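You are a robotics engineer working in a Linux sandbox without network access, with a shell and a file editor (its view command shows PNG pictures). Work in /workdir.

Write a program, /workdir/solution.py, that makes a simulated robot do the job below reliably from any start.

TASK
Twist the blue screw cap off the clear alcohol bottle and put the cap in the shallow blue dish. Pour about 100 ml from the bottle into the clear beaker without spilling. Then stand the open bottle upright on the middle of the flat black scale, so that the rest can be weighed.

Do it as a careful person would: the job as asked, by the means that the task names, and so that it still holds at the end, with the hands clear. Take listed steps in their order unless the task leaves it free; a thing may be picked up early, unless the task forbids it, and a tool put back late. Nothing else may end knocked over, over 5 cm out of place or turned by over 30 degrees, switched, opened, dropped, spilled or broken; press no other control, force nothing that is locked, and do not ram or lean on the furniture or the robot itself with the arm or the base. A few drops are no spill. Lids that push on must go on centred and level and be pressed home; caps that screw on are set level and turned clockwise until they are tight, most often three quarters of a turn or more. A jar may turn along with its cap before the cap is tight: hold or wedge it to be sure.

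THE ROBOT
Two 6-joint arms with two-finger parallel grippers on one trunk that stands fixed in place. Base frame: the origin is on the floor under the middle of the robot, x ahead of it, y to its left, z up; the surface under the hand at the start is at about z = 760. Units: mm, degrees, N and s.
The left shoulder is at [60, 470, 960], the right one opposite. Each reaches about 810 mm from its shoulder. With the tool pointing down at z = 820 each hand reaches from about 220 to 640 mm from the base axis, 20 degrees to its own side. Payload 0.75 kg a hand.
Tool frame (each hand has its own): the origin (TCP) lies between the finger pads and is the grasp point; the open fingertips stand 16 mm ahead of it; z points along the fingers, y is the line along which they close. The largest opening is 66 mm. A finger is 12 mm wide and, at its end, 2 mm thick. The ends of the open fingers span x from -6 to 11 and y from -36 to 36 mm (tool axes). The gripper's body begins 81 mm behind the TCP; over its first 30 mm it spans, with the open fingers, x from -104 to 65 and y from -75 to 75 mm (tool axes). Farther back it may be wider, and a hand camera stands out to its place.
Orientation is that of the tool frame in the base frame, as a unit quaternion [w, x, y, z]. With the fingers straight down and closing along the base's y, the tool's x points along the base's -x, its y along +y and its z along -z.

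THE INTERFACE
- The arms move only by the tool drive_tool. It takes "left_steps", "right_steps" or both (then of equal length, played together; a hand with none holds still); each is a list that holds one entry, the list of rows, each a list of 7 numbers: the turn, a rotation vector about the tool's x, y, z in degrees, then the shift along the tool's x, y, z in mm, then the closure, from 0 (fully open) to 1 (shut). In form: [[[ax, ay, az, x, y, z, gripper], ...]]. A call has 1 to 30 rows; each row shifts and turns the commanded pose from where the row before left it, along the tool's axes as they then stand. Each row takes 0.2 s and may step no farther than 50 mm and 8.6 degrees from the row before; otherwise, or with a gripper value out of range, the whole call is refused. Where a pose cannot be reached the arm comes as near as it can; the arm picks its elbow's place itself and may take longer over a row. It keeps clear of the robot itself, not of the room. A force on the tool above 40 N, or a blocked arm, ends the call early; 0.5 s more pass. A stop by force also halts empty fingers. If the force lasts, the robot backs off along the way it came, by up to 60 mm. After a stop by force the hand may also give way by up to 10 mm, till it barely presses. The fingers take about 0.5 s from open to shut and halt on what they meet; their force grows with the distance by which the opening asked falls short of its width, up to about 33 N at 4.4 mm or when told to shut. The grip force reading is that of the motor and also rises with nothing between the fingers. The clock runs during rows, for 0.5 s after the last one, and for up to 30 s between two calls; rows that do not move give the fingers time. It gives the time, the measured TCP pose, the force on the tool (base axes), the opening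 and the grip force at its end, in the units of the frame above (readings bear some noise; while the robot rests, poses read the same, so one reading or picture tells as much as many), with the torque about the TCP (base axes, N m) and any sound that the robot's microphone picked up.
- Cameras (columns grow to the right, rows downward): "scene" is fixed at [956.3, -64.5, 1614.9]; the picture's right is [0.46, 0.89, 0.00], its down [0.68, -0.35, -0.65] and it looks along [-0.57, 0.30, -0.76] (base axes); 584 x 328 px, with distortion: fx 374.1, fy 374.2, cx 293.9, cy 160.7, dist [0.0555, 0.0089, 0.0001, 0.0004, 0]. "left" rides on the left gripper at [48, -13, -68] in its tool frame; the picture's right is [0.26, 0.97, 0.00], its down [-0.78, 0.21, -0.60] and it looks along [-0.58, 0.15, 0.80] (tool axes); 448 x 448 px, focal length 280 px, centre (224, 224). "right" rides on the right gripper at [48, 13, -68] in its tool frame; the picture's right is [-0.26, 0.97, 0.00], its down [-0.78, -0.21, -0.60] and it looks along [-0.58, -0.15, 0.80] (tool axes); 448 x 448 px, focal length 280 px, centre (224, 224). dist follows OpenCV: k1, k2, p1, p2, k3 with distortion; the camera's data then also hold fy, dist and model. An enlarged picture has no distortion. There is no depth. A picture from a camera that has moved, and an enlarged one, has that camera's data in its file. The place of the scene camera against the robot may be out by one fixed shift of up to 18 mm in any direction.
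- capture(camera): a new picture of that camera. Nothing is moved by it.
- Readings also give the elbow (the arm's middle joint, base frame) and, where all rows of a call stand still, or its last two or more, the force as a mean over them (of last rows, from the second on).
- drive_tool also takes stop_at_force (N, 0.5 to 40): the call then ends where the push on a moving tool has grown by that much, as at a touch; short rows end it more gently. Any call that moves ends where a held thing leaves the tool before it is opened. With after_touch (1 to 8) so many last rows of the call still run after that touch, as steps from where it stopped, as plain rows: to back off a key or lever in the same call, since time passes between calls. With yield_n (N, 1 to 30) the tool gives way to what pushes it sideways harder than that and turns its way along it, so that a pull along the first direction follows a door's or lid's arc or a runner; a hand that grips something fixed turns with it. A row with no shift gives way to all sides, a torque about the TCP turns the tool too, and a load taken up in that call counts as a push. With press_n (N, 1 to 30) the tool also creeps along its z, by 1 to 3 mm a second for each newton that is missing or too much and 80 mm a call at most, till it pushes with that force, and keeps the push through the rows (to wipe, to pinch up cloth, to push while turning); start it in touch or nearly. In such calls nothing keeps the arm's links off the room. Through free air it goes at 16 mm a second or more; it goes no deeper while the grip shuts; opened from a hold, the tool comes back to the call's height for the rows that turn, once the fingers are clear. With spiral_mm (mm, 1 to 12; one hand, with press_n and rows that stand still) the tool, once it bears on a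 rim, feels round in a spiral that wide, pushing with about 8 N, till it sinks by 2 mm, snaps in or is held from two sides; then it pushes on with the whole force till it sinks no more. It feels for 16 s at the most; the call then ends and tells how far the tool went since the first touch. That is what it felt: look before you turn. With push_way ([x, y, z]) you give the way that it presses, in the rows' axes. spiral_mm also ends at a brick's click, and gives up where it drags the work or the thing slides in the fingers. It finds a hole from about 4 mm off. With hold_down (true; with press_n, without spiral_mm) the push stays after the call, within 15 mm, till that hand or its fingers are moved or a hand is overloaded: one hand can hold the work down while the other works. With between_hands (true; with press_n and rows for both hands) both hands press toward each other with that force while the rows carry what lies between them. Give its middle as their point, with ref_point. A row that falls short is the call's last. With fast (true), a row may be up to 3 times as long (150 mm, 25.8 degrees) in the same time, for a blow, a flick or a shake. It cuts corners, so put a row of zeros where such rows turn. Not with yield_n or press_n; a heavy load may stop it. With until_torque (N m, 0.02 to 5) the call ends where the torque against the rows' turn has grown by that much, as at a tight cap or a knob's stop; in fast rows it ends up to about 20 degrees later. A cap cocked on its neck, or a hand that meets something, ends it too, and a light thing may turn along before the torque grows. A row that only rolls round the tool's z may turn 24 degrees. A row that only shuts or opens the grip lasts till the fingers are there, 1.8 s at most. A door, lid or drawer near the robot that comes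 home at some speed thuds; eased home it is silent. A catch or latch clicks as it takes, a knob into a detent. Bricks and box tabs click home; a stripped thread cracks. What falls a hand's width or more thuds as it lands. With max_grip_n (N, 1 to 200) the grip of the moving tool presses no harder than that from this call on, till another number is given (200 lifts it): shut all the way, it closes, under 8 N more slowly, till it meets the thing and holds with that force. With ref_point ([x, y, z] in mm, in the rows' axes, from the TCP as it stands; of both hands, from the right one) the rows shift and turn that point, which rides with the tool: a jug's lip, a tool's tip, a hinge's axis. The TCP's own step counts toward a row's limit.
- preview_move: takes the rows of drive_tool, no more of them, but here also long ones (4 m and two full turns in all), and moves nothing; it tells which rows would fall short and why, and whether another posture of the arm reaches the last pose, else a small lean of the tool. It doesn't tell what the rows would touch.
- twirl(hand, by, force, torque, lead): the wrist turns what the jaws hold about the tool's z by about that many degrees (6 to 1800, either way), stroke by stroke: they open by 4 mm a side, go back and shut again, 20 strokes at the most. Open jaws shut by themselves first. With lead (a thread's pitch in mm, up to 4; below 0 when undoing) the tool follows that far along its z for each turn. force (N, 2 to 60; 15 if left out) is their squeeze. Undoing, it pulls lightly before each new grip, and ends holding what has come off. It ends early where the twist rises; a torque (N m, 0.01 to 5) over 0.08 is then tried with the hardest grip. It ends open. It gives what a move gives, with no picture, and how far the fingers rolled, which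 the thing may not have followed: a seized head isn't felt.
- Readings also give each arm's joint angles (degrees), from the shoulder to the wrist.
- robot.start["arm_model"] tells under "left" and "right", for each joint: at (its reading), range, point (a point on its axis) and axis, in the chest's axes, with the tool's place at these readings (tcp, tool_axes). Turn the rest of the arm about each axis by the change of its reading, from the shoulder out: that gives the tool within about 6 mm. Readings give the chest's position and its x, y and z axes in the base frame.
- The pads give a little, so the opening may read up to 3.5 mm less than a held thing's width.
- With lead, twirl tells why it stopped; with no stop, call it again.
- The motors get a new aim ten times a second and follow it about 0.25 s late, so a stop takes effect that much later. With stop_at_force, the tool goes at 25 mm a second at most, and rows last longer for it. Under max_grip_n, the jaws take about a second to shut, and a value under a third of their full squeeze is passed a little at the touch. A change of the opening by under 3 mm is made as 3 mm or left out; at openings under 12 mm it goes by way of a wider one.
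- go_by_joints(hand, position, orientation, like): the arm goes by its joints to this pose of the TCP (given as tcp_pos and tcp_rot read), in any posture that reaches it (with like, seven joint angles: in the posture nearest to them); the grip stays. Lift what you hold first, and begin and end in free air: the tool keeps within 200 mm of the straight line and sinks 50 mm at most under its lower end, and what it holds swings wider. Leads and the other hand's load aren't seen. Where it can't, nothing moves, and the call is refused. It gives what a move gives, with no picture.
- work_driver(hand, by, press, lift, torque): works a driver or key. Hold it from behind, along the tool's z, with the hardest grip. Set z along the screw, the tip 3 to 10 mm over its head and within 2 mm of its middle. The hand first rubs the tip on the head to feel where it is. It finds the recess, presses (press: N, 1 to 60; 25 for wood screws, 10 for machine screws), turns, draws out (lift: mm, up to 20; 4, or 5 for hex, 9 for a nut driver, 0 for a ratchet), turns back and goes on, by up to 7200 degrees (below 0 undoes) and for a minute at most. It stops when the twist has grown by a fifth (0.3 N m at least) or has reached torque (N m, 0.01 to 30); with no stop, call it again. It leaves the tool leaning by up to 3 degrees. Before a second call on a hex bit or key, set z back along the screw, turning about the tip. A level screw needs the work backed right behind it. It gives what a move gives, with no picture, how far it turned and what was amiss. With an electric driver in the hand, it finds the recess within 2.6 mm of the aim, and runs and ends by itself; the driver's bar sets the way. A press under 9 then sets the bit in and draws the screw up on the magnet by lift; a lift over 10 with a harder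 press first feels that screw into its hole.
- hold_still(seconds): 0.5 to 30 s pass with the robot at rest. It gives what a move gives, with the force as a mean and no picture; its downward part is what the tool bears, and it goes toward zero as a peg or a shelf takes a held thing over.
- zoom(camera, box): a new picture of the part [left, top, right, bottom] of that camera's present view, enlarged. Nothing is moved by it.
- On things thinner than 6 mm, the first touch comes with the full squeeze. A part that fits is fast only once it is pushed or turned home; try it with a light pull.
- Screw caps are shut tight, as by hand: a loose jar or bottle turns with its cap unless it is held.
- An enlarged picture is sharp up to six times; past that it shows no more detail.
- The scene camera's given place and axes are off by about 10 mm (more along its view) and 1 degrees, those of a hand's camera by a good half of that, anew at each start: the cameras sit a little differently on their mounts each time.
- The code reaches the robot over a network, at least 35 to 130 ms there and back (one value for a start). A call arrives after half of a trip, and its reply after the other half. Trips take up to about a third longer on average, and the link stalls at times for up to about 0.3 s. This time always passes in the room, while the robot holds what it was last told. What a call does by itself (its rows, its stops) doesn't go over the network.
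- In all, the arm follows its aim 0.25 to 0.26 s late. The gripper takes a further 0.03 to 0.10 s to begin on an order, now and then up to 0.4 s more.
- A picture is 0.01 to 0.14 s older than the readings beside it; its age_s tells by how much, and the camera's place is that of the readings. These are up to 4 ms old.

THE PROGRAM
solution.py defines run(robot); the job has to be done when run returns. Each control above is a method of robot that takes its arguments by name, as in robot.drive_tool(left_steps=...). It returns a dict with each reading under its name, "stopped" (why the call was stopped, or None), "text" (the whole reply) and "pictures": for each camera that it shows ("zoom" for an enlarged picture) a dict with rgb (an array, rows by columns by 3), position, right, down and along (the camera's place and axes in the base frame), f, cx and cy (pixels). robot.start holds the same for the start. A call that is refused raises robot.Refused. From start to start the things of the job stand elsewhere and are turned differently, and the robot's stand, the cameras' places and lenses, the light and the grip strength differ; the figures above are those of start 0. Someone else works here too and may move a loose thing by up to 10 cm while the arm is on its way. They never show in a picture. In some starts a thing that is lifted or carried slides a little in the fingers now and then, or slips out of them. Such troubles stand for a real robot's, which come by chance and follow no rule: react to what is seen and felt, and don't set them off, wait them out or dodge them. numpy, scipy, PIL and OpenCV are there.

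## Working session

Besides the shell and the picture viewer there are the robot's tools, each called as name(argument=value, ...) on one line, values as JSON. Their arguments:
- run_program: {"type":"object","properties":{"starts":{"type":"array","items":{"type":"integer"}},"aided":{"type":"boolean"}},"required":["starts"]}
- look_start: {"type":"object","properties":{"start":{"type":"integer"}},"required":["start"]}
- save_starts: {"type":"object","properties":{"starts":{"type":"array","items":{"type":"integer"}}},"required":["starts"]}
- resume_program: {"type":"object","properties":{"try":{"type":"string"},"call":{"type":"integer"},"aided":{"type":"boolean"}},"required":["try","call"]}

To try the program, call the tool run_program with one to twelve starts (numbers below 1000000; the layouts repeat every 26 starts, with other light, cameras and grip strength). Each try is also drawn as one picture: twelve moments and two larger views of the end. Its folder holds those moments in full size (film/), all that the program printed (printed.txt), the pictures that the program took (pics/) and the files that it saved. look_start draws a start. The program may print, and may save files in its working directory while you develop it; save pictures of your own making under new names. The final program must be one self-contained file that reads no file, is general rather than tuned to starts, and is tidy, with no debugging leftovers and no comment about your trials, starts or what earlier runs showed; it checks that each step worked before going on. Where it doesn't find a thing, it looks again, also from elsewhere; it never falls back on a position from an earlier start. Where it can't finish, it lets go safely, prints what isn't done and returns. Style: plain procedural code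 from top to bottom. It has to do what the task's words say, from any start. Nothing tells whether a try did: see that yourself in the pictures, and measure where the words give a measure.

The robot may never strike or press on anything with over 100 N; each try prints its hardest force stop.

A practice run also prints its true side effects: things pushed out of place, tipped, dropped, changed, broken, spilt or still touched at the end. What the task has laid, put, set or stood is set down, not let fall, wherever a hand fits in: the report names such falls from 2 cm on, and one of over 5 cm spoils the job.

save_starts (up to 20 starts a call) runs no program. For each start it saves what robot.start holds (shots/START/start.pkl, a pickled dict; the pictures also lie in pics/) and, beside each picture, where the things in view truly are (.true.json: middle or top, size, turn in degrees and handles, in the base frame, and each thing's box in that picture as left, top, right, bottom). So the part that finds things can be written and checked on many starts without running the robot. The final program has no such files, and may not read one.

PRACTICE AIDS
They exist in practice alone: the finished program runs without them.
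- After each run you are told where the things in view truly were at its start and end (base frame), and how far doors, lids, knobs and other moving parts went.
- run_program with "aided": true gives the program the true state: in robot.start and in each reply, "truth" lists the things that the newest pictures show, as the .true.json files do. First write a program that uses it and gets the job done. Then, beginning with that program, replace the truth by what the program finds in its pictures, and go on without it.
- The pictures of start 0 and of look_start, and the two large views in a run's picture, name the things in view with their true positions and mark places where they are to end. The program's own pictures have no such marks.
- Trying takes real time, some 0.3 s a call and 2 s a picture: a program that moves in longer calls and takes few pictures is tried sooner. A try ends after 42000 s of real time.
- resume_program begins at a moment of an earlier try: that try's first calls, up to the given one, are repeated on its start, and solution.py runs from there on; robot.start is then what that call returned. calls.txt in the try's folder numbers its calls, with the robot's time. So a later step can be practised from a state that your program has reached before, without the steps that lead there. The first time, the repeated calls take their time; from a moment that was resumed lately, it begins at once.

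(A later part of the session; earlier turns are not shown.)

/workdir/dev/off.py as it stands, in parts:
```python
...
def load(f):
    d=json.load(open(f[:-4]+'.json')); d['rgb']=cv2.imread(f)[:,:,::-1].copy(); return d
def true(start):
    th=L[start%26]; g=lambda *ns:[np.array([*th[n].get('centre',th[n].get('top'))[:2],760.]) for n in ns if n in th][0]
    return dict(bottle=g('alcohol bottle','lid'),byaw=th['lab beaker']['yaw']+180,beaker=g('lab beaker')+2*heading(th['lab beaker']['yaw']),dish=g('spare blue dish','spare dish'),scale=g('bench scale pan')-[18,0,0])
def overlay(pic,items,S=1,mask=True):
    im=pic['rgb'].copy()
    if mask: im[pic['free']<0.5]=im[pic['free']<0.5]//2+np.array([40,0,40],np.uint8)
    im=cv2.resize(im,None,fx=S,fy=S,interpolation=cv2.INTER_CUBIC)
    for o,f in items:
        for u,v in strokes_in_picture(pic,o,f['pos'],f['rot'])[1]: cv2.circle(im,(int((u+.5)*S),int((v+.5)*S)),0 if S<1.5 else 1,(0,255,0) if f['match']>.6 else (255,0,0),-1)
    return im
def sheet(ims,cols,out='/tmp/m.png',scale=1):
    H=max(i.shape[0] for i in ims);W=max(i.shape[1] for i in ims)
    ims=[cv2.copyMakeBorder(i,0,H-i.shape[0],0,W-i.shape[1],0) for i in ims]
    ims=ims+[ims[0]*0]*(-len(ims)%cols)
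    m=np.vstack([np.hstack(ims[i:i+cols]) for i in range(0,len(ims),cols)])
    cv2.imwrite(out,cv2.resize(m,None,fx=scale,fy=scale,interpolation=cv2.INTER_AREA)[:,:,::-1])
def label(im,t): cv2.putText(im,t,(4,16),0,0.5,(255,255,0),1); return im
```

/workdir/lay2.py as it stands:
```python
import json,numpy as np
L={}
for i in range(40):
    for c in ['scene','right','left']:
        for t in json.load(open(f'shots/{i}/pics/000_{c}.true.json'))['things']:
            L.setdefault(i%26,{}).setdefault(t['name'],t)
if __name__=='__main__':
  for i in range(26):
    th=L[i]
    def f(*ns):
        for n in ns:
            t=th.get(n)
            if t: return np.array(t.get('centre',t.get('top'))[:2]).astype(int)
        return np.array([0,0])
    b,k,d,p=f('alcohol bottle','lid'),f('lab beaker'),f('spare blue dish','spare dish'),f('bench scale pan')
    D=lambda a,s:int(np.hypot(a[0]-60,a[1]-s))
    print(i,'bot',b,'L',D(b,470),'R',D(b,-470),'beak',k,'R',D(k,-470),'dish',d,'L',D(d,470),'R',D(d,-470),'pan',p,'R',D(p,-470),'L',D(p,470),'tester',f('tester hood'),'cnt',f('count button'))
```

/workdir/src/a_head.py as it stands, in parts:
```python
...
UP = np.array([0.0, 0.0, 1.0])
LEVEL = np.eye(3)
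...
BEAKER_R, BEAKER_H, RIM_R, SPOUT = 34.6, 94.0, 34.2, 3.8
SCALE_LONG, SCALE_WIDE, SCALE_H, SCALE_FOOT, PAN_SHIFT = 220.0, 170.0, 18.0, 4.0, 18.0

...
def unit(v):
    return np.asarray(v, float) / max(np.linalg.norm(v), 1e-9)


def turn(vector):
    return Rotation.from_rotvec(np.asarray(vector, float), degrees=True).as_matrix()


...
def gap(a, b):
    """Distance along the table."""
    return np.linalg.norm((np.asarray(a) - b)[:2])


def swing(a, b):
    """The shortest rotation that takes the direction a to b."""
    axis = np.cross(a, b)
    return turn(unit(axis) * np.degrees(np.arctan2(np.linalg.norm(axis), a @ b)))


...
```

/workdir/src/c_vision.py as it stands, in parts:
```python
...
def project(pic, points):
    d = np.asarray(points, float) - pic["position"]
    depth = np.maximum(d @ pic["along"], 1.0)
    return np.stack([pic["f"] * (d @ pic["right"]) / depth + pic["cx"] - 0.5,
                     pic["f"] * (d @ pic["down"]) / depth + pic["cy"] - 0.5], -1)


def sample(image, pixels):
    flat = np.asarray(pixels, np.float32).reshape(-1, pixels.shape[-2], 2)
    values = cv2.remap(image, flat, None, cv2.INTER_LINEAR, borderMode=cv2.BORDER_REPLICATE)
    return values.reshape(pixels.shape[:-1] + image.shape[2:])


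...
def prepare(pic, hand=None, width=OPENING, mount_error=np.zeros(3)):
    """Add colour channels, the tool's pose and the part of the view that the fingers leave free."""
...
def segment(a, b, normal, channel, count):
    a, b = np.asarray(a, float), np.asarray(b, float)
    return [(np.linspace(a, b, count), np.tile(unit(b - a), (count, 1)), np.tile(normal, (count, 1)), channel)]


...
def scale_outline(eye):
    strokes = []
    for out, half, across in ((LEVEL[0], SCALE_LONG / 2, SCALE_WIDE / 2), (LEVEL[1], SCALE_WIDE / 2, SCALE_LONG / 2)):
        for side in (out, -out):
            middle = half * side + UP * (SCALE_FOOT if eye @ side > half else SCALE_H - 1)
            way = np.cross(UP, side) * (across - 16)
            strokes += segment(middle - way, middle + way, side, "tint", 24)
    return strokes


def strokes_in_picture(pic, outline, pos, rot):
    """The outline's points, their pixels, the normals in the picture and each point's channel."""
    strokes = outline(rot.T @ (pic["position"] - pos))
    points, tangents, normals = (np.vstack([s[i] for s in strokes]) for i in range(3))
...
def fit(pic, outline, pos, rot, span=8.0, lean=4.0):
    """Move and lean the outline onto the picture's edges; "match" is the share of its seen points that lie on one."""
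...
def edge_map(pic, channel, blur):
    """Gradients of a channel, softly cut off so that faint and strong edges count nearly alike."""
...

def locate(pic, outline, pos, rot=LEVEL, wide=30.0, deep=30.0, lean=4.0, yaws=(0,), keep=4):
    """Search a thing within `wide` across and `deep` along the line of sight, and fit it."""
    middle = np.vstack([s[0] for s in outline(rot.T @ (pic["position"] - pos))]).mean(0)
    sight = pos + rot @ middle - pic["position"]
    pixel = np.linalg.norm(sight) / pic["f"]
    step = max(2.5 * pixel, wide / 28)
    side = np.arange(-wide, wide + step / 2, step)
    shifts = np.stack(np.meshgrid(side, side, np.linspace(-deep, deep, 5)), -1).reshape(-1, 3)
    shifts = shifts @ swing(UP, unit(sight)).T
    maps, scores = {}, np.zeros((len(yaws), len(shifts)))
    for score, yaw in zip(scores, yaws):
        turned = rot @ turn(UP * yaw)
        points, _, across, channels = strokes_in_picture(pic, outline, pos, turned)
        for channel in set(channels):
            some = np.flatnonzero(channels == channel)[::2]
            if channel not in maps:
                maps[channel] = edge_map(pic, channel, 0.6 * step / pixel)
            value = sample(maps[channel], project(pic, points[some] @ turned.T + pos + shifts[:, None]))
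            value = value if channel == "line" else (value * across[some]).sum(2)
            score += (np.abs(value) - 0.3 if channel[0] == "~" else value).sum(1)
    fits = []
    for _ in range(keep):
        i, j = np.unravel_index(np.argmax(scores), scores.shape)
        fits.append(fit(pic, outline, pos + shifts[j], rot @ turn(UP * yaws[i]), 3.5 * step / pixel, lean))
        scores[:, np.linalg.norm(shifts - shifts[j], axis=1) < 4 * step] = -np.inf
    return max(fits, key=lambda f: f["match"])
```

run_program(starts=[1,2,3,5,9,12,16,20,25,29], aided=true)

```text
start 1: the program ran to its end; ended at 6 s after 11 calls; force stops 0; side effects: none; picture: runs/021_start1/film.png
truly, at the start (base frame, mm): alcohol bottle middle [362.0, 189.0, 854.0], turned -80.0 degrees; spare dish top [553.0, 20.0, 764.0], turned -90.0 degrees; lab beaker middle [533.0, -118.0, 807.0], turned -90.0 degrees; bench scale pan top [376.0, -70.0, 778.0], turned -90.0 degrees; lid middle [362.0, 189.0, 943.0], turned -80.0 degrees; bench scale tare button middle [272.0, -125.0, 779.0], slid to -0.0 (shut 0.0, open 2.0); bench scale middle [358.0, -70.0, 769.0], turned -90.0 degrees; zero button middle [253.0, 108.0, 808.0], slid to -0.0 (shut 0.0, open 4.0); count button middle [253.0, 148.0, 810.0], slid to -0.0 (shut 0.0, open 6.0); test button middle [430.0, 285.0, 828.0], slid to -0.0 (shut 0.0, open 4.0); tester hood middle [536.0, 340.0, 862.0], turned to -0.0 degrees (shut 0.0, open 100.0); lens cleaning brush middle [500.0, -225.0, 776.0], turned 2.0 degrees; spare blue dish middle [553.0, 20.0, 772.0], turned -90.0 degrees; grease pump middle [701.0, -80.0, 938.0], slid to -0.0 (shut 0.0, open 13.0)
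truly, at the end (base frame, mm): alcohol bottle middle [362.0, 189.0, 854.0], turned -80.0 degrees; spare dish top [553.0, 20.0, 764.0], turned -90.0 degrees; lab beaker middle [533.0, -118.0, 807.0], turned -90.0 degrees; bench scale pan top [376.0, -70.0, 778.0], turned -90.0 degrees; greased lens barrel middle [452.0, -464.0, 872.0], turned -128.0 degrees; top blister tray middle [412.0, -497.0, 862.0], turned -77.0 degrees; greased lens barrel middle [462.0, -508.0, 872.0], turned -8.0 degrees; greased lens barrel middle [442.0, -420.0, 872.0], turned -136.0 degrees; greased lens barrel middle [497.0, -454.0, 872.0], turned -67.0 degrees; greased lens barrel middle [472.0, -552.0, 872.0], turned -137.0 degrees; greased lens barrel middle [507.0, -498.0, 872.0], turned -133.0 degrees; stacked blister tray middle [412.0, -497.0, 842.0], turned -77.0 degrees; greased lens barrel middle [487.0, -410.0, 872.0], turned 154.0 degrees; greased lens barrel middle [517.0, -542.0, 872.0], turned 8.0 degrees; stacked blister tray middle [412.0, -497.0, 822.0], turned -77.0 degrees; stacked blister tray middle [412.0, -497.0, 802.0], turned -77.0 degrees
truly, parts that move: bench scale tare button slides from 0 (shut) to 2 (open) mm: -0 at the start, -0 to -0 on the way, -0 at the end; zero button slides from 0 (shut) to 4 (open) mm: -0 at the start, -0 to -0 on the way, -0 at the end; count button slides from 0 (shut) to 6 (open) mm: -0 at the start, -0 to -0 on the way, -0 at the end; test button slides from 0 (shut) to 4 (open) mm: -0 at the start, -0 to -0 on the way, -0 at the end; tester hood turns from 0 (shut) to 100 (open) degrees: -0 at the start, -0 to -0 on the way, -0 at the end; grease pump slides from 0 (shut) to 13 (open) mm: -0 at the start, -0 to -0 on the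 way, -0 at the end
[0.4, -35.7, 0.0, 127.9, -0.4, 29.6, 0.7] [-0.2, -25.0, 0.0, 159.3, -0.6, -42.7, 0.5] 5.7

start 2: the program ran to its end; ended at 6 s after 11 calls; force stops 0; side effects: none; picture: runs/021_start2/film.png
truly, at the start (base frame, mm): alcohol bottle middle [530.0, 127.0, 854.0], turned 66.0 degrees; spare dish top [571.0, -30.0, 764.0], turned -90.0 degrees; lab beaker middle [551.0, -168.0, 807.0], turned -90.0 degrees; bench scale pan top [394.0, -120.0, 778.0], turned -90.0 degrees; lid middle [530.0, 127.0, 943.0], turned 66.0 degrees; count button middle [253.0, 98.0, 810.0], slid to -0.0 (shut 0.0, open 6.0); test button middle [430.0, 235.0, 828.0], slid to -0.0 (shut 0.0, open 4.0); zero button middle [253.0, 58.0, 808.0], slid to -0.0 (shut 0.0, open 4.0); bench scale tare button middle [290.0, -175.0, 779.0], slid to -0.0 (shut 0.0, open 2.0); bench scale middle [376.0, -120.0, 769.0], turned -90.0 degrees; tester power switch middle [430.0, 350.0, 825.0], turned to 0.0 degrees (shut 0.0, open 24.0); tester hood middle [536.0, 290.0, 862.0], turned to -0.0 degrees (shut 0.0, open 100.0); lens cleaning brush middle [500.0, -275.0, 776.0], turned 2.0 degrees; grease pump middle [701.0, -130.0, 938.0], slid to -0.0 (shut 0.0, open 13.0); spare blue dish middle [571.0, -30.0, 772.0], turned -90.0 degrees; sample lens barrel middle [585.0, -350.0, 790.0], turned -90.0 degrees
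truly, at the end (base frame, mm): alcohol bottle middle [530.0, 127.0, 854.0], turned 66.0 degrees; spare dish top [571.0, -30.0, 764.0], turned -90.0 degrees; lab beaker middle [551.0, -168.0, 807.0], turned -90.0 degrees; bench scale pan top [394.0, -120.0, 778.0], turned -90.0 degrees; top blister tray middle [412.0, -546.0, 862.0], turned -77.0 degrees; tester power switch middle [430.0, 350.0, 825.0], turned to 0.0 degrees (shut 0.0, open 24.0); tester hood middle [536.0, 290.0, 862.0], turned to -0.0 degrees (shut 0.0, open 100.0); lens cleaning brush middle [500.0, -275.0, 776.0], turned 2.0 degrees; test button middle [430.0, 235.0, 828.0], slid to -0.0 (shut 0.0, open 4.0); lid middle [530.0, 127.0, 943.0], turned 66.0 degrees; bench scale tare button middle [290.0, -175.0, 779.0], slid to -0.0 (shut 0.0, open 2.0); bench scale middle [376.0, -120.0, 769.0], turned -90.0 degrees
truly, parts that move: count button slides from 0 (shut) to 6 (open) mm: -0 at the start, -0 to -0 on the way, -0 at the end; test button slides from 0 (shut) to 4 (open) mm: -0 at the start, -0 to -0 on the way, -0 at the end; zero button slides from 0 (shut) to 4 (open) mm: -0 at the start, -0 to -0 on the way, -0 at the end; bench scale tare button slides from 0 (shut) to 2 (open) mm: -0 at the start, -0 to -0 on the way, -0 at the end; tester power switch turns from 0 (shut) to 24 (open) degrees: 0 at the start, 0 to 0 on the way, 0 at the end; tester hood turns from 0 (shut) to 100 (open) degrees: -0 at the start, -0 to -0 on the way, -0 at the end; grease pump slides from 0 (shut) to 13 (open) mm: -0 at the start, -0 to -0 on the way, -0 at the end
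[0.0, -35.7, 0.0, 127.8, 0.5, 29.5, -0.3] [0.1, -25.0, 0.0, 159.3, 0.1, -43.1, 0.1] 5.5

start 3: the program ran to its end; ended at 6 s after 11 calls; force stops 0; side effects: none; picture: runs/021_start3/film.png
truly, at the start (base frame, mm): alcohol bottle middle [476.0, 35.0, 854.0], turned -155.0 degrees; spare dish top [611.0, -30.0, 764.0], turned -90.0 degrees; lab beaker middle [586.0, -167.0, 807.0], turned -163.0 degrees; bench scale pan top [434.0, -120.0, 778.0], turned -90.0 degrees; lid middle [476.0, 35.0, 943.0], turned -155.0 degrees; bench scale tare button middle [330.0, -175.0, 779.0], slid to -0.0 (shut 0.0, open 2.0); bench scale middle [416.0, -120.0, 769.0], turned -90.0 degrees; zero button middle [303.0, 58.0, 808.0], slid to -0.0 (shut 0.0, open 4.0); count button middle [303.0, 98.0, 810.0], slid to -0.0 (shut 0.0, open 6.0); lens cleaning brush middle [550.0, -275.0, 776.0], turned 2.0 degrees; greased lens barrel middle [492.0, -470.0, 872.0], turned -136.0 degrees; greased lens barrel middle [537.0, -460.0, 872.0], turned 155.0 degrees; tester power switch middle [480.0, 350.0, 825.0], turned to 0.0 degrees (shut 0.0, open 24.0); spare blue dish middle [611.0, -30.0, 772.0], turned -90.0 degrees; greased lens barrel middle [502.0, -514.0, 872.0], turned -128.0 degrees
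truly, at the end (base frame, mm): alcohol bottle middle [476.0, 35.0, 854.0], turned -155.0 degrees; spare dish top [611.0, -30.0, 764.0], turned -90.0 degrees; lab beaker middle [586.0, -167.0, 807.0], turned -163.0 degrees; greased lens barrel middle [492.0, -470.0, 872.0], turned -136.0 degrees; greased lens barrel middle [502.0, -514.0, 872.0], turned -128.0 degrees; top blister tray middle [462.0, -546.0, 862.0], turned -77.0 degrees; greased lens barrel middle [512.0, -558.0, 872.0], turned -8.0 degrees; greased lens barrel middle [537.0, -460.0, 872.0], turned 155.0 degrees; stacked blister tray middle [462.0, -546.0, 842.0], turned -77.0 degrees; greased lens barrel middle [547.0, -504.0, 872.0], turned -67.0 degrees; stacked blister tray middle [462.0, -546.0, 822.0], turned -77.0 degrees; greased lens barrel middle [557.0, -548.0, 872.0], turned -133.0 degrees; greased lens barrel middle [522.0, -602.0, 872.0], turned -137.0 degrees; stacked blister tray middle [462.0, -546.0, 802.0], turned -77.0 degrees; greased lens barrel middle [567.0, -592.0, 872.0], turned 8.0 degrees; stacked blister tray middle [462.0, -546.0, 782.0], turned -77.0 degrees
truly, parts that move: bench scale tare button slides from 0 (shut) to 2 (open) mm: -0 at the start, -0 to -0 on the way, -0 at the end; zero button slides from 0 (shut) to 4 (open) mm: -0 at the start, -0 to -0 on the way, -0 at the end; count button slides from 0 (shut) to 6 (open) mm: -0 at the start, -0 to -0 on the way, -0 at the end; tester power switch turns from 0 (shut) to 24 (open) degrees: 0 at the start, 0 to 0 on the way, 0 at the end
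[0.0, -35.7, 0.0, 127.8, -0.7, 29.7, 0.4] [-0.2, -25.0, 0.0, 159.3, -0.7, -42.9, 0.7] 5.4

start 5: the program ran to its end; ended at 6 s after 11 calls; force stops 0; side effects: none; picture: runs/021_start5/film.png
truly, at the start (base frame, mm): alcohol bottle middle [475.0, 120.0, 854.0], turned -106.0 degrees; spare dish top [604.0, 70.0, 764.0], turned -90.0 degrees; lab beaker middle [584.0, -68.0, 807.0], turned -90.0 degrees; bench scale pan top [427.0, -20.0, 778.0], turned -90.0 degrees; lid middle [475.0, 120.0, 943.0], turned -106.0 degrees; count button middle [303.0, 198.0, 810.0], slid to -0.0 (shut 0.0, open 6.0); zero button middle [303.0, 158.0, 808.0], slid to -0.0 (shut 0.0, open 4.0); bench scale tare button middle [323.0, -75.0, 779.0], slid to -0.0 (shut 0.0, open 2.0); bench scale middle [409.0, -20.0, 769.0], turned -90.0 degrees; test button middle [480.0, 335.0, 828.0], slid to -0.0 (shut 0.0, open 4.0); greased lens barrel middle [492.0, -370.0, 872.0], turned -136.0 degrees; tester power switch middle [480.0, 450.0, 825.0], turned to 0.0 degrees (shut 0.0, open 24.0); tester hood middle [586.0, 390.0, 862.0], turned to -0.0 degrees (shut 0.0, open 100.0); greased lens barrel middle [537.0, -360.0, 872.0], turned 154.0 degrees; lens cleaning brush middle [550.0, -175.0, 776.0], turned 2.0 degrees
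truly, at the end (base frame, mm): alcohol bottle middle [475.0, 120.0, 854.0], turned -106.0 degrees; spare dish top [604.0, 70.0, 764.0], turned -90.0 degrees; lab beaker middle [584.0, -68.0, 807.0], turned -90.0 degrees; bench scale pan top [427.0, -20.0, 778.0], turned -90.0 degrees; top blister tray middle [462.0, -447.0, 862.0], turned -77.0 degrees; greased lens barrel middle [502.0, -414.0, 872.0], turned -128.0 degrees; greased lens barrel middle [512.0, -458.0, 872.0], turned -8.0 degrees; stacked blister tray middle [462.0, -447.0, 842.0], turned -77.0 degrees; greased lens barrel middle [492.0, -370.0, 872.0], turned -136.0 degrees; greased lens barrel middle [522.0, -502.0, 872.0], turned -137.0 degrees; stacked blister tray middle [462.0, -447.0, 822.0], turned -77.0 degrees; greased lens barrel middle [547.0, -404.0, 872.0], turned -67.0 degrees; greased lens barrel middle [557.0, -448.0, 872.0], turned -133.0 degrees; greased lens barrel middle [537.0, -360.0, 872.0], turned 154.0 degrees; greased lens barrel middle [567.0, -492.0, 872.0], turned 8.0 degrees; stacked blister tray middle [462.0, -447.0, 802.0], turned -77.0 degrees
truly, parts that move: count button slides from 0 (shut) to 6 (open) mm: -0 at the start, -0 to -0 on the way, -0 at the end; zero button slides from 0 (shut) to 4 (open) mm: -0 at the start, -0 to -0 on the way, -0 at the end; bench scale tare button slides from 0 (shut) to 2 (open) mm: -0 at the start, -0 to -0 on the way, -0 at the end; test button slides from 0 (shut) to 4 (open) mm: -0 at the start, -0 to -0 on the way, -0 at the end; tester power switch turns from 0 (shut) to 24 (open) degrees: 0 at the start, 0 to 0 on the way, 0 at the end; tester hood turns from 0 (shut) to 100 (open) degrees: -0 at the start, -0 to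 -0 on the way, -0 at the end
[0.3, -35.9, 0.0, 127.8, 0.0, 29.8, 0.2] [0.1, -25.0, 0.0, 159.3, 0.0, -43.0, 0.1] 5.8

start 9: the program ran to its end; ended at 7 s after 11 calls; force stops 0; side effects: none; picture: runs/021_start9/film.png
truly, at the start (base frame, mm): alcohol bottle middle [535.0, 191.0, 854.0], turned -16.0 degrees; spare dish top [604.0, 20.0, 764.0], turned -90.0 degrees; lab beaker middle [584.0, -118.0, 807.0], turned -90.0 degrees; bench scale pan top [427.0, -70.0, 778.0], turned -90.0 degrees; lid middle [535.0, 190.0, 944.0], turned -16.0 degrees; count button middle [253.0, 148.0, 810.0], slid to -0.0 (shut 0.0, open 6.0); zero button middle [253.0, 108.0, 808.0], slid to -0.0 (shut 0.0, open 4.0); test button middle [430.0, 285.0, 828.0], slid to -0.0 (shut 0.0, open 4.0); bench scale tare button middle [323.0, -125.0, 779.0], slid to -0.0 (shut 0.0, open 2.0); bench scale middle [409.0, -70.0, 769.0], turned -90.0 degrees; tester hood middle [536.0, 340.0, 862.0], turned to -0.0 degrees (shut 0.0, open 100.0); tester power switch middle [430.0, 400.0, 825.0], turned to 0.0 degrees (shut 0.0, open 24.0); lens cleaning brush middle [500.0, -225.0, 776.0], turned 2.0 degrees; alcohol pump middle [704.0, 80.0, 918.0], slid to -0.0 (shut 0.0, open 13.0); greased lens barrel middle [442.0, -420.0, 872.0], turned -136.0 degrees; spare blue dish middle [604.0, 20.0, 772.0], turned -90.0 degrees
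truly, at the end (base frame, mm): alcohol bottle middle [535.0, 191.0, 854.0], turned -16.0 degrees; spare dish top [604.0, 20.0, 764.0], turned -90.0 degrees; lab beaker middle [584.0, -118.0, 807.0], turned -90.0 degrees; bench scale pan top [427.0, -70.0, 778.0], turned -90.0 degrees; greased lens barrel middle [452.0, -464.0, 872.0], turned -128.0 degrees; top blister tray middle [412.0, -497.0, 862.0], turned -77.0 degrees; greased lens barrel middle [442.0, -420.0, 872.0], turned -136.0 degrees; greased lens barrel middle [462.0, -508.0, 872.0], turned -8.0 degrees; greased lens barrel middle [497.0, -454.0, 872.0], turned -67.0 degrees; stacked blister tray middle [412.0, -497.0, 842.0], turned -77.0 degrees; greased lens barrel middle [487.0, -410.0, 872.0], turned 154.0 degrees; greased lens barrel middle [472.0, -552.0, 872.0], turned -137.0 degrees; greased lens barrel middle [507.0, -498.0, 872.0], turned -133.0 degrees; greased lens barrel middle [517.0, -542.0, 872.0], turned 8.0 degrees; stacked blister tray middle [412.0, -497.0, 822.0], turned -77.0 degrees; stacked blister tray middle [412.0, -497.0, 802.0], turned -77.0 degrees
truly, parts that move: count button slides from 0 (shut) to 6 (open) mm: -0 at the start, -0 to -0 on the way, -0 at the end; zero button slides from 0 (shut) to 4 (open) mm: -0 at the start, -0 to -0 on the way, -0 at the end; test button slides from 0 (shut) to 4 (open) mm: -0 at the start, -0 to -0 on the way, -0 at the end; bench scale tare button slides from 0 (shut) to 2 (open) mm: -0 at the start, -0 to -0 on the way, -0 at the end; tester hood turns from 0 (shut) to 100 (open) degrees: -0 at the start, -0 to -0 on the way, -0 at the end; tester power switch turns from 0 (shut) to 24 (open) degrees: 0 at the start, 0 to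 0 on the way, 0 at the end; alcohol pump slides from 0 (shut) to 13 (open) mm: -0 at the start, -0 to -0 on the way, -0 at the end
[0.3, -35.9, 0.0, 127.9, -0.2, 29.6, 0.4] [0.1, -25.1, 0.0, 159.4, 0.1, -43.0, -0.1] 5.6

start 12: the program ran to its end; ended at 8 s after 11 calls; force stops 0; side effects: none; picture: runs/021_start12/film.png
truly, at the start (base frame, mm): alcohol bottle middle [405.0, 62.0, 854.0], turned 135.0 degrees; spare dish top [596.0, -80.0, 764.0], turned -90.0 degrees; lab beaker middle [576.0, -218.0, 807.0], turned -90.0 degrees; bench scale pan top [419.0, -170.0, 778.0], turned -90.0 degrees; lid middle [405.0, 62.0, 943.0], turned 135.0 degrees; count button middle [253.0, 48.0, 810.0], slid to -0.0 (shut 0.0, open 6.0); zero button middle [253.0, 8.0, 808.0], slid to -0.0 (shut 0.0, open 4.0); test button middle [430.0, 185.0, 828.0], slid to -0.0 (shut 0.0, open 4.0); bench scale tare button middle [315.0, -225.0, 779.0], slid to -0.0 (shut 0.0, open 2.0); bench scale middle [401.0, -170.0, 769.0], turned -90.0 degrees; tester hood middle [536.0, 240.0, 862.0], turned to -0.0 degrees (shut 0.0, open 100.0)
truly, at the end (base frame, mm): alcohol bottle middle [405.0, 62.0, 854.0], turned 135.0 degrees; spare dish top [596.0, -80.0, 764.0], turned -90.0 degrees; lab beaker middle [576.0, -218.0, 807.0], turned -90.0 degrees; bench scale pan top [419.0, -170.0, 778.0], turned -90.0 degrees; greased lens barrel middle [442.0, -520.0, 872.0], turned -136.0 degrees; greased lens barrel middle [487.0, -510.0, 872.0], turned 154.0 degrees; greased lens barrel middle [452.0, -564.0, 872.0], turned -128.0 degrees; greased lens barrel middle [497.0, -554.0, 872.0], turned -67.0 degrees; top blister tray middle [412.0, -597.0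, 862.0], turned -77.0 degrees; greased lens barrel middle [462.0, -608.0, 872.0], turned -8.0 degrees; stacked blister tray middle [412.0, -597.0, 842.0], turned -77.0 degrees; greased lens barrel middle [507.0, -598.0, 872.0], turned -133.0 degrees; stacked blister tray middle [412.0, -597.0, 822.0], turned -77.0 degrees; greased lens barrel middle [472.0, -652.0, 872.0], turned -137.0 degrees; greased lens barrel middle [517.0, -642.0, 872.0], turned 8.0 degrees; stacked blister tray middle [412.0, -597.0, 802.0], turned -77.0 degrees
truly, parts that move: count button slides from 0 (shut) to 6 (open) mm: -0 at the start, -0 to -0 on the way, -0 at the end; zero button slides from 0 (shut) to 4 (open) mm: -0 at the start, -0 to -0 on the way, -0 at the end; test button slides from 0 (shut) to 4 (open) mm: -0 at the start, -0 to -0 on the way, -0 at the end; bench scale tare button slides from 0 (shut) to 2 (open) mm: -0 at the start, -0 to -0 on the way, -0 at the end; tester hood turns from 0 (shut) to 100 (open) degrees: -0 at the start, -0 to -0 on the way, -0 at the end
[0.2, -35.6, 0.0, 127.7, 0.2, 29.8, 0.1] [0.1, -25.1, 0.0, 159.3, 0.3, -42.6, 0.0] 5.9

start 16: the program ran to its end; ended at 6 s after 11 calls; force stops 0; side effects: none; picture: runs/021_start16/film.png
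truly, at the start (base frame, mm): alcohol bottle middle [352.0, 199.0, 854.0], turned -14.0 degrees; spare dish top [572.0, 20.0, 764.0], turned -90.0 degrees; lab beaker middle [552.0, -118.0, 807.0], turned -90.0 degrees; bench scale pan top [395.0, -70.0, 778.0], turned -90.0 degrees; lid middle [352.0, 199.0, 943.0], turned -14.0 degrees; test button middle [430.0, 285.0, 828.0], slid to -0.0 (shut 0.0, open 4.0); count button middle [253.0, 148.0, 810.0], slid to -0.0 (shut 0.0, open 6.0); tester hood middle [536.0, 340.0, 862.0], turned to -0.0 degrees (shut 0.0, open 100.0); tester power switch middle [430.0, 400.0, 825.0], turned to 0.0 degrees (shut 0.0, open 24.0); zero button middle [253.0, 108.0, 808.0], slid to -0.0 (shut 0.0, open 4.0); bench scale tare button middle [291.0, -125.0, 779.0], slid to -0.0 (shut 0.0, open 2.0); bench scale middle [377.0, -70.0, 769.0], turned -90.0 degrees; lens cleaning brush middle [500.0, -225.0, 776.0], turned 2.0 degrees; alcohol pump middle [704.0, 80.0, 918.0], slid to -0.0 (shut 0.0, open 13.0); spare blue dish middle [572.0, 20.0, 772.0], turned -90.0 degrees; greased lens barrel middle [442.0, -420.0, 872.0], turned -136.0 degrees
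truly, at the end (base frame, mm): alcohol bottle middle [352.0, 199.0, 854.0], turned -14.0 degrees; spare dish top [572.0, 20.0, 764.0], turned -90.0 degrees; lab beaker middle [552.0, -118.0, 807.0], turned -90.0 degrees; bench scale pan top [395.0, -70.0, 778.0], turned -90.0 degrees; greased lens barrel middle [452.0, -464.0, 872.0], turned -128.0 degrees; greased lens barrel middle [442.0, -420.0, 872.0], turned -136.0 degrees; top blister tray middle [412.0, -497.0, 862.0], turned -77.0 degrees; greased lens barrel middle [462.0, -508.0, 872.0], turned -8.0 degrees; greased lens barrel middle [497.0, -454.0, 872.0], turned -67.0 degrees; greased lens barrel middle [487.0, -410.0, 872.0], turned 154.0 degrees; greased lens barrel middle [507.0, -498.0, 872.0], turned -133.0 degrees; tester power switch middle [430.0, 400.0, 825.0], turned to 0.0 degrees (shut 0.0, open 24.0); tester hood middle [536.0, 340.0, 862.0], turned to -0.0 degrees (shut 0.0, open 100.0); lid middle [352.0, 199.0, 943.0], turned -14.0 degrees; test button middle [430.0, 285.0, 828.0], slid to -0.0 (shut 0.0, open 4.0); lens sleeve middle [625.0, -415.0, 782.0], turned -90.0 degrees
truly, parts that move: test button slides from 0 (shut) to 4 (open) mm: -0 at the start, -0 to -0 on the way, -0 at the end; count button slides from 0 (shut) to 6 (open) mm: -0 at the start, -0 to -0 on the way, -0 at the end; tester hood turns from 0 (shut) to 100 (open) degrees: -0 at the start, -0 to -0 on the way, -0 at the end; tester power switch turns from 0 (shut) to 24 (open) degrees: 0 at the start, 0 to 0 on the way, 0 at the end; zero button slides from 0 (shut) to 4 (open) mm: -0 at the start, -0 to -0 on the way, -0 at the end; bench scale tare button slides from 0 (shut) to 2 (open) mm: -0 at the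 start, -0 to -0 on the way, -0 at the end; alcohol pump slides from 0 (shut) to 13 (open) mm: -0 at the start, -0 to -0 on the way, -0 at the end
[0.4, -35.9, 0.0, 127.8, -0.3, 29.6, 0.3] [0.0, -24.9, 0.0, 159.2, -0.2, -42.6, 0.2] 5.6

start 20: the program ran to its end; ended at 7 s after 11 calls; force stops 0; side effects: none; picture: runs/021_start20/film.png
truly, at the start (base frame, mm): alcohol bottle middle [332.0, 96.0, 854.0], turned -71.0 degrees; spare dish top [522.0, 48.0, 764.0], turned 49.0 degrees; lab beaker middle [512.0, -98.0, 807.0], turned -100.0 degrees; bench scale pan top [310.0, -70.0, 778.0], turned -90.0 degrees; lid middle [332.0, 96.0, 943.0], turned -71.0 degrees; greased lens barrel middle [452.0, -464.0, 872.0], turned -128.0 degrees; greased lens barrel middle [442.0, -420.0, 872.0], turned -136.0 degrees; top blister tray middle [412.0, -496.0, 862.0], turned -77.0 degrees; greased lens barrel middle [462.0, -508.0, 872.0], turned -8.0 degrees; greased lens barrel middle [497.0, -454.0, 872.0], turned -67.0 degrees; greased lens barrel middle [487.0, -410.0, 872.0], turned 155.0 degrees; greased lens barrel middle [472.0, -552.0, 872.0], turned -137.0 degrees; greased lens barrel middle [507.0, -498.0, 872.0], turned -133.0 degrees; greased lens barrel middle [517.0, -542.0, 872.0], turned 8.0 degrees; count button middle [253.0, 148.0, 810.0], slid to -0.0 (shut 0.0, open 6.0); zero button middle [253.0, 108.0, 808.0], slid to -0.0 (shut 0.0, open 4.0)
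truly, at the end (base frame, mm): alcohol bottle middle [332.0, 96.0, 854.0], turned -71.0 degrees; spare dish top [522.0, 48.0, 764.0], turned 49.0 degrees; lab beaker middle [512.0, -98.0, 807.0], turned -100.0 degrees; bench scale pan top [310.0, -70.0, 778.0], turned -90.0 degrees; top blister tray middle [412.0, -496.0, 862.0], turned -77.0 degrees; tester power switch middle [430.0, 400.0, 825.0], turned to 0.0 degrees (shut 0.0, open 24.0); tester hood middle [536.0, 340.0, 862.0], turned to -0.0 degrees (shut 0.0, open 100.0); test button middle [430.0, 285.0, 828.0], slid to -0.0 (shut 0.0, open 4.0); lens cleaning brush middle [500.0, -225.0, 776.0], turned 2.0 degrees; lid middle [332.0, 96.0, 943.0], turned -71.0 degrees
truly, parts that move: count button slides from 0 (shut) to 6 (open) mm: -0 at the start, -0 to -0 on the way, -0 at the end; zero button slides from 0 (shut) to 4 (open) mm: -0 at the start, -0 to -0 on the way, -0 at the end; tester power switch turns from 0 (shut) to 24 (open) degrees: 0 at the start, 0 to 0 on the way, 0 at the end; tester hood turns from 0 (shut) to 100 (open) degrees: -0 at the start, -0 to -0 on the way, -0 at the end; test button slides from 0 (shut) to 4 (open) mm: -0 at the start, -0 to -0 on the way, -0 at the end
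[0.2, -35.8, 0.0, 127.9, 0.0, 29.6, 0.1] [0.1, -25.0, 0.0, 159.2, 0.2, -42.8, -0.2] 5.6

start 25: the program ran to its end; ended at 7 s after 11 calls; force stops 0; side effects: none; picture: runs/021_start25/film.png
truly, at the start (base frame, mm): alcohol bottle middle [371.0, 143.0, 854.0], turned -43.0 degrees; spare dish top [601.0, 70.0, 764.0], turned -90.0 degrees; lab beaker middle [581.0, -68.0, 807.0], turned -90.0 degrees; bench scale pan top [424.0, -20.0, 778.0], turned -90.0 degrees; lid middle [371.0, 143.0, 943.0], turned -43.0 degrees; bench scale tare button middle [320.0, -75.0, 779.0], slid to -0.0 (shut 0.0, open 2.0); count button middle [253.0, 198.0, 810.0], slid to -0.0 (shut 0.0, open 6.0); zero button middle [253.0, 158.0, 808.0], slid to -0.0 (shut 0.0, open 4.0); bench scale middle [406.0, -20.0, 769.0], turned -90.0 degrees; test button middle [430.0, 335.0, 828.0], slid to -0.0 (shut 0.0, open 4.0); lens cleaning brush middle [500.0, -175.0, 776.0], turned 2.0 degrees; tester hood middle [536.0, 390.0, 862.0], turned to -0.0 degrees (shut 0.0, open 100.0); tester power switch middle [430.0, 450.0, 825.0], turned to 0.0 degrees (shut 0.0, open 24.0); greased lens barrel middle [442.0, -370.0, 872.0], turned -136.0 degrees; grease pump middle [701.0, -30.0, 938.0], slid to -0.0 (shut 0.0, open 13.0); greased lens barrel middle [452.0, -414.0, 872.0], turned -128.0 degrees
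truly, at the end (base frame, mm): alcohol bottle middle [371.0, 143.0, 854.0], turned -43.0 degrees; spare dish top [601.0, 70.0, 764.0], turned -90.0 degrees; lab beaker middle [581.0, -68.0, 807.0], turned -90.0 degrees; bench scale pan top [424.0, -20.0, 778.0], turned -90.0 degrees; tester power switch middle [430.0, 450.0, 825.0], turned to 0.0 degrees (shut 0.0, open 24.0); tester hood middle [536.0, 390.0, 862.0], turned to -0.0 degrees (shut 0.0, open 100.0); test button middle [430.0, 335.0, 828.0], slid to -0.0 (shut 0.0, open 4.0); lid middle [371.0, 143.0, 943.0], turned -43.0 degrees; lens cleaning brush middle [500.0, -175.0, 776.0], turned 2.0 degrees; count button middle [253.0, 198.0, 810.0], slid to -0.0 (shut 0.0, open 6.0)
truly, parts that move: bench scale tare button slides from 0 (shut) to 2 (open) mm: -0 at the start, -0 to -0 on the way, -0 at the end; count button slides from 0 (shut) to 6 (open) mm: -0 at the start, -0 to -0 on the way, -0 at the end; zero button slides from 0 (shut) to 4 (open) mm: -0 at the start, -0 to -0 on the way, -0 at the end; test button slides from 0 (shut) to 4 (open) mm: -0 at the start, -0 to -0 on the way, -0 at the end; tester hood turns from 0 (shut) to 100 (open) degrees: -0 at the start, -0 to -0 on the way, -0 at the end; tester power switch turns from 0 (shut) to 24 (open) degrees: 0 at the start, 0 to 0 on the way, 0 at the end; grease pump slides from 0 (shut) to 13 (open) mm: -0 at the start, -0 to -0 on the way, -0 at the end
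[0.0, -36.0, 0.0, 128.0, 0.4, 29.4, -0.5] [-0.4, -25.1, 0.0, 159.3, -0.9, -42.5, 0.6] 5.9

start 29: the program ran to its end; ended at 6 s after 11 calls; force stops 0; side effects: none; picture: runs/021_start29/film.png
truly, at the start (base frame, mm): alcohol bottle middle [476.0, 35.0, 854.0], turned -155.0 degrees; spare dish top [611.0, -30.0, 764.0], turned -90.0 degrees; lab beaker middle [586.0, -167.0, 807.0], turned -163.0 degrees; bench scale pan top [434.0, -120.0, 778.0], turned -90.0 degrees; lid middle [476.0, 35.0, 943.0], turned -155.0 degrees; count button middle [303.0, 98.0, 810.0], slid to -0.0 (shut 0.0, open 6.0); zero button middle [303.0, 58.0, 808.0], slid to -0.0 (shut 0.0, open 4.0); bench scale tare button middle [330.0, -175.0, 779.0], slid to -0.0 (shut 0.0, open 2.0); bench scale middle [416.0, -120.0, 769.0], turned -90.0 degrees; test button middle [480.0, 235.0, 828.0], slid to -0.0 (shut 0.0, open 4.0); lens cleaning brush middle [550.0, -275.0, 776.0], turned 2.0 degrees; greased lens barrel middle [492.0, -470.0, 872.0], turned -136.0 degrees; greased lens barrel middle [537.0, -460.0, 872.0], turned 155.0 degrees; tester hood middle [586.0, 290.0, 862.0], turned to -0.0 degrees (shut 0.0, open 100.0); greased lens barrel middle [502.0, -514.0, 872.0], turned -128.0 degrees
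truly, at the end (base frame, mm): alcohol bottle middle [476.0, 35.0, 854.0], turned -155.0 degrees; spare dish top [611.0, -30.0, 764.0], turned -90.0 degrees; lab beaker middle [586.0, -167.0, 807.0], turned -163.0 degrees; bench scale pan top [434.0, -120.0, 778.0], turned -90.0 degrees; greased lens barrel middle [492.0, -470.0, 872.0], turned -136.0 degrees; greased lens barrel middle [502.0, -514.0, 872.0], turned -128.0 degrees; top blister tray middle [462.0, -546.0, 862.0], turned -77.0 degrees; greased lens barrel middle [512.0, -558.0, 872.0], turned -8.0 degrees; greased lens barrel middle [537.0, -460.0, 872.0], turned 155.0 degrees; stacked blister tray middle [462.0, -546.0, 842.0], turned -77.0 degrees; greased lens barrel middle [547.0, -504.0, 872.0], turned -67.0 degrees; stacked blister tray middle [462.0, -546.0, 822.0], turned -77.0 degrees; greased lens barrel middle [557.0, -548.0, 872.0], turned -133.0 degrees; greased lens barrel middle [522.0, -602.0, 872.0], turned -137.0 degrees; stacked blister tray middle [462.0, -546.0, 802.0], turned -77.0 degrees; greased lens barrel middle [567.0, -592.0, 872.0], turned 8.0 degrees
truly, parts that move: count button slides from 0 (shut) to 6 (open) mm: -0 at the start, -0 to -0 on the way, -0 at the end; zero button slides from 0 (shut) to 4 (open) mm: -0 at the start, -0 to -0 on the way, -0 at the end; bench scale tare button slides from 0 (shut) to 2 (open) mm: -0 at the start, -0 to -0 on the way, -0 at the end; test button slides from 0 (shut) to 4 (open) mm: -0 at the start, -0 to -0 on the way, -0 at the end; tester hood turns from 0 (shut) to 100 (open) degrees: -0 at the start, -0 to -0 on the way, -0 at the end
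[0.0, -35.6, 0.0, 127.7, 0.3, 29.8, -0.2] [0.0, -25.0, 0.0, 159.2, -0.4, -42.6, 0.4] 5.8
```

```bash
cd /workdir; python3 - <<'EOF'
s=open('/workdir/src/c_vision.py').read()
s=s.replace('''            strokes += segment(middle - way, middle + way, side, "tint", 24)
    return strokes
''','''            strokes += segment(middle - way, middle + way, side, "tint", 24)
    for x, inward in ((DISPLAY_NEAR, LEVEL[0]), (DISPLAY_FAR, -LEVEL[0])):
        strokes += segment([x, -DISPLAY_HALF + 3, SCALE_H], [x, DISPLAY_HALF - 3, SCALE_H], inward, "grey", 10)
    for y in (-DISPLAY_HALF, DISPLAY_HALF):
        strokes += segment([DISPLAY_NEAR + 3, y, SCALE_H], [DISPLAY_FAR - 3, y, SCALE_H], [0, -y, 0], "grey", 6)
    return strokes
''').replace("(SCALE_FOOT if eye @ side > half else SCALE_H - 1)","(SCALE_H - 1)")
i=s.index("def locate(")
s=s[:i]+'''def locate(pic, outline, pos, rot=LEVEL, wide=30.0, deep=30.0, lean=4.0, yaws=(0,), standing=False):
    """Search a thing within `wide` (along the table if `standing`) and `deep` along the line of sight, and fit it."""
    middle = np.vstack([s[0] for s in outline(rot.T @ (pic["position"] - pos))]).mean(0)
    sight = pos + rot @ middle - pic["position"]
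    pixel = np.linalg.norm(sight) / pic["f"]
    step = max(2.5 * pixel, wide / 28)
    side = np.arange(-wide, wide + step / 2, step)
    shifts = np.stack(np.meshgrid(side, side, np.linspace(-deep, deep, 3 if standing else 5)), -1).reshape(-1, 3)
    shifts = shifts @ np.vstack([(LEVEL if standing else swing(UP, unit(sight)).T)[:2], unit(sight)])
    maps, scores = {}, np.zeros((len(yaws), len(shifts)))
    for score, yaw in zip(scores, yaws):
        turned = rot @ turn(UP * yaw)
        points, _, across, channels = strokes_in_picture(pic, outline, pos, turned)
        for channel in set(channels):
            some = np.flatnonzero(channels == channel)[::2]
            if channel not in maps:
                maps[channel] = edge_map(pic, channel, 0.6 * step / pixel)
            value = sample(maps[channel], project(pic, points[some] @ turned.T + pos + shifts[:, None]))
            value = value if channel == "line" else (value * across[some]).sum(2)
            score += (np.abs(value) - 0.3 if channel[0] == "~" else value).sum(1)
    fits = []
    for _ in range(4):
        i, j = np.unravel_index(np.argmax(scores), scores.shape)
        fits.append(fit(pic, outline, pos + shifts[j], rot @ turn(UP * yaws[i]), 3.5 * step / pixel, lean))
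        scores[:, np.linalg.norm(shifts - shifts[j], axis=1) < 4 * step] = -np.inf
    return max(fits, key=lambda f: f["match"])
'''
open('/workdir/src/c_vision.py','w').write(s)
s=open('/workdir/src/a_head.py').read()
s=s.replace("SCALE_LONG, SCALE_WIDE, SCALE_H, SCALE_FOOT, PAN_SHIFT = 220.0, 170.0, 18.0, 4.0, 18.0","SCALE_LONG, SCALE_WIDE, SCALE_H, PAN_SHIFT = 220.0, 170.0, 18.0, 18.0\nDISPLAY_NEAR, DISPLAY_FAR, DISPLAY_HALF = -98.0, -73.5, 31.0")
open('/workdir/src/a_head.py','w').write(s)
EOF
cat > /tmp/t1.py <<'EOF'
exec(open('/workdir/dev/off.py').read())
OUT=dict(bottle=(bottle_outline,(0,)),dish=(dish_outline,(0,)),beaker=(rim_outline,range(0,360,45)),scale=(scale_outline,range(0,360,10)))
ims=[]
for st in (1,2,3,5,9,12,16,20,25,29):
    fs=sorted(glob.glob(f'runs/021_start{st}/pics/*zoom.png')); T=true(st)
    pics=[prepare(load(f)) for f in fs]; cs=[np.array([x,y,760.]) for x in (370,570) for y in (-200,0,200)]
    line=f'{st:2d} '
    for n,(o,yaws) in OUT.items():
        t0=time.time()
        r=[(locate(p,o,c,wide=115,deep=20,lean=0.5,yaws=yaws,standing=True),p) for p,c in zip(pics,cs)]
        good=[(f,p) for f,p in r if gap(f['pos'],T[n])<70]; bad=[(f,p) for f,p in r if gap(f['pos'],T[n])>=70]
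        g=max(good,key=lambda a:a[0]['match']) if good else None; b=max(bad,key=lambda a:a[0]['match']) if bad else None
        line+=f"| {n} {g[0]['match']:.2f} {(g[0]['pos']-T[n]).round().astype(int)}" if g else f'| {n} none'
        line+=f" bad {b[0]['match']:.2f} z{b[0]['pos'][2]:.0f} {time.time()-t0:.0f}s" if b else ''
        if n in('beaker','scale') and g: ims.append(label(overlay(g[1],[(o,g[0])]),str(st)))
    print(line,flush=True)
sheet(ims,6,scale=0.7)
EOF
python3 /tmp/t1.py
```

```text
 1 | bottle 0.88 [-26  10  27] bad 0.49 z622 1s| dish 1.00 [-29   7  23] bad 0.45 z809 1s| beaker 0.86 [ 15 -36 -23] bad 0.72 z797 1s| scale 0.90 [-39  18  43] bad 0.38 z828 8s
 2 | bottle 0.97 [ 5 17 -2] bad 0.26 z871 1s| dish 0.88 [ 1 20 -3] bad 0.46 z790 1s| beaker 0.76 [-11  36 -10] bad 0.62 z808 1s| scale 0.93 [ 0 25 -4] bad 0.36 z742 6s
 3 | bottle 0.94 [13 20 24] bad 0.23 z1029 1s| dish 0.97 [11 17 19] bad 0.38 z772 1s| beaker 0.90 [11  8 10] bad 0.56 z941 1s| scale 0.80 [13 12 17] bad 0.63 z824 7s
 5 | bottle 0.98 [14 16 26] bad 0.28 z964 1s| dish 1.00 [11 15 25] bad 0.43 z769 1s| beaker 0.72 [-61 -15 -55] bad 0.46 z803 1s| scale 0.84 [10 17 18] bad 0.45 z837 7s
 9 | bottle 0.91 [-18   9  15] bad 0.34 z761 1s| dish 0.92 [-19   6  13] bad 0.50 z750 1s| beaker 0.82 [-21  -9   5] bad 0.74 z888 1s| scale 0.72 [-17  13  20] bad 0.43 z697 8s
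12 | bottle 0.92 [ -1 -15  25] bad 0.31 z877 1s| dish 0.99 [ -5 -19  24] bad 0.44 z784 1s| beaker 0.94 [ -8 -35  14] bad 0.68 z947 1s| scale 0.88 [ -6 -21  22] bad 0.68 z531 8s
16 | bottle 0.96 [-28 -28  14] bad 0.32 z1039 1s| dish 0.94 [-29 -20   9] bad 0.42 z1025 1s| beaker 0.88 [-27  -7  -3] bad 0.47 z711 1s| scale 0.95 [-28 -13   1] bad 0.51 z795 7s
20 | bottle 0.96 [17 10 31] bad 0.32 z756 1s| dish 0.97 [13 11 28] bad 0.42 z859 1s| beaker 0.83 [10 17 18] bad 0.57 z475 1s| scale 0.75 [13 16 24] bad 0.55 z849 6s
25 | bottle 0.94 [ -6 -16  17] bad 0.28 z777 1s| dish 0.93 [ -9 -14  13] bad 0.43 z803 1s| beaker 0.85 [ -8 -12   3] bad 0.56 z683 1s| scale 0.95 [ -8 -11  11] bad 0.50 z814 7s
29 | bottle 0.96 [ 1 13 46] bad 0.25 z906 1s| dish 1.00 [-6 13 40] bad 0.44 z921 1s| beaker 0.61 [-47   6 -14] bad 0.64 z1067 1s| scale 0.74 [-11  15  32] bad 0.48 z879 7s
```

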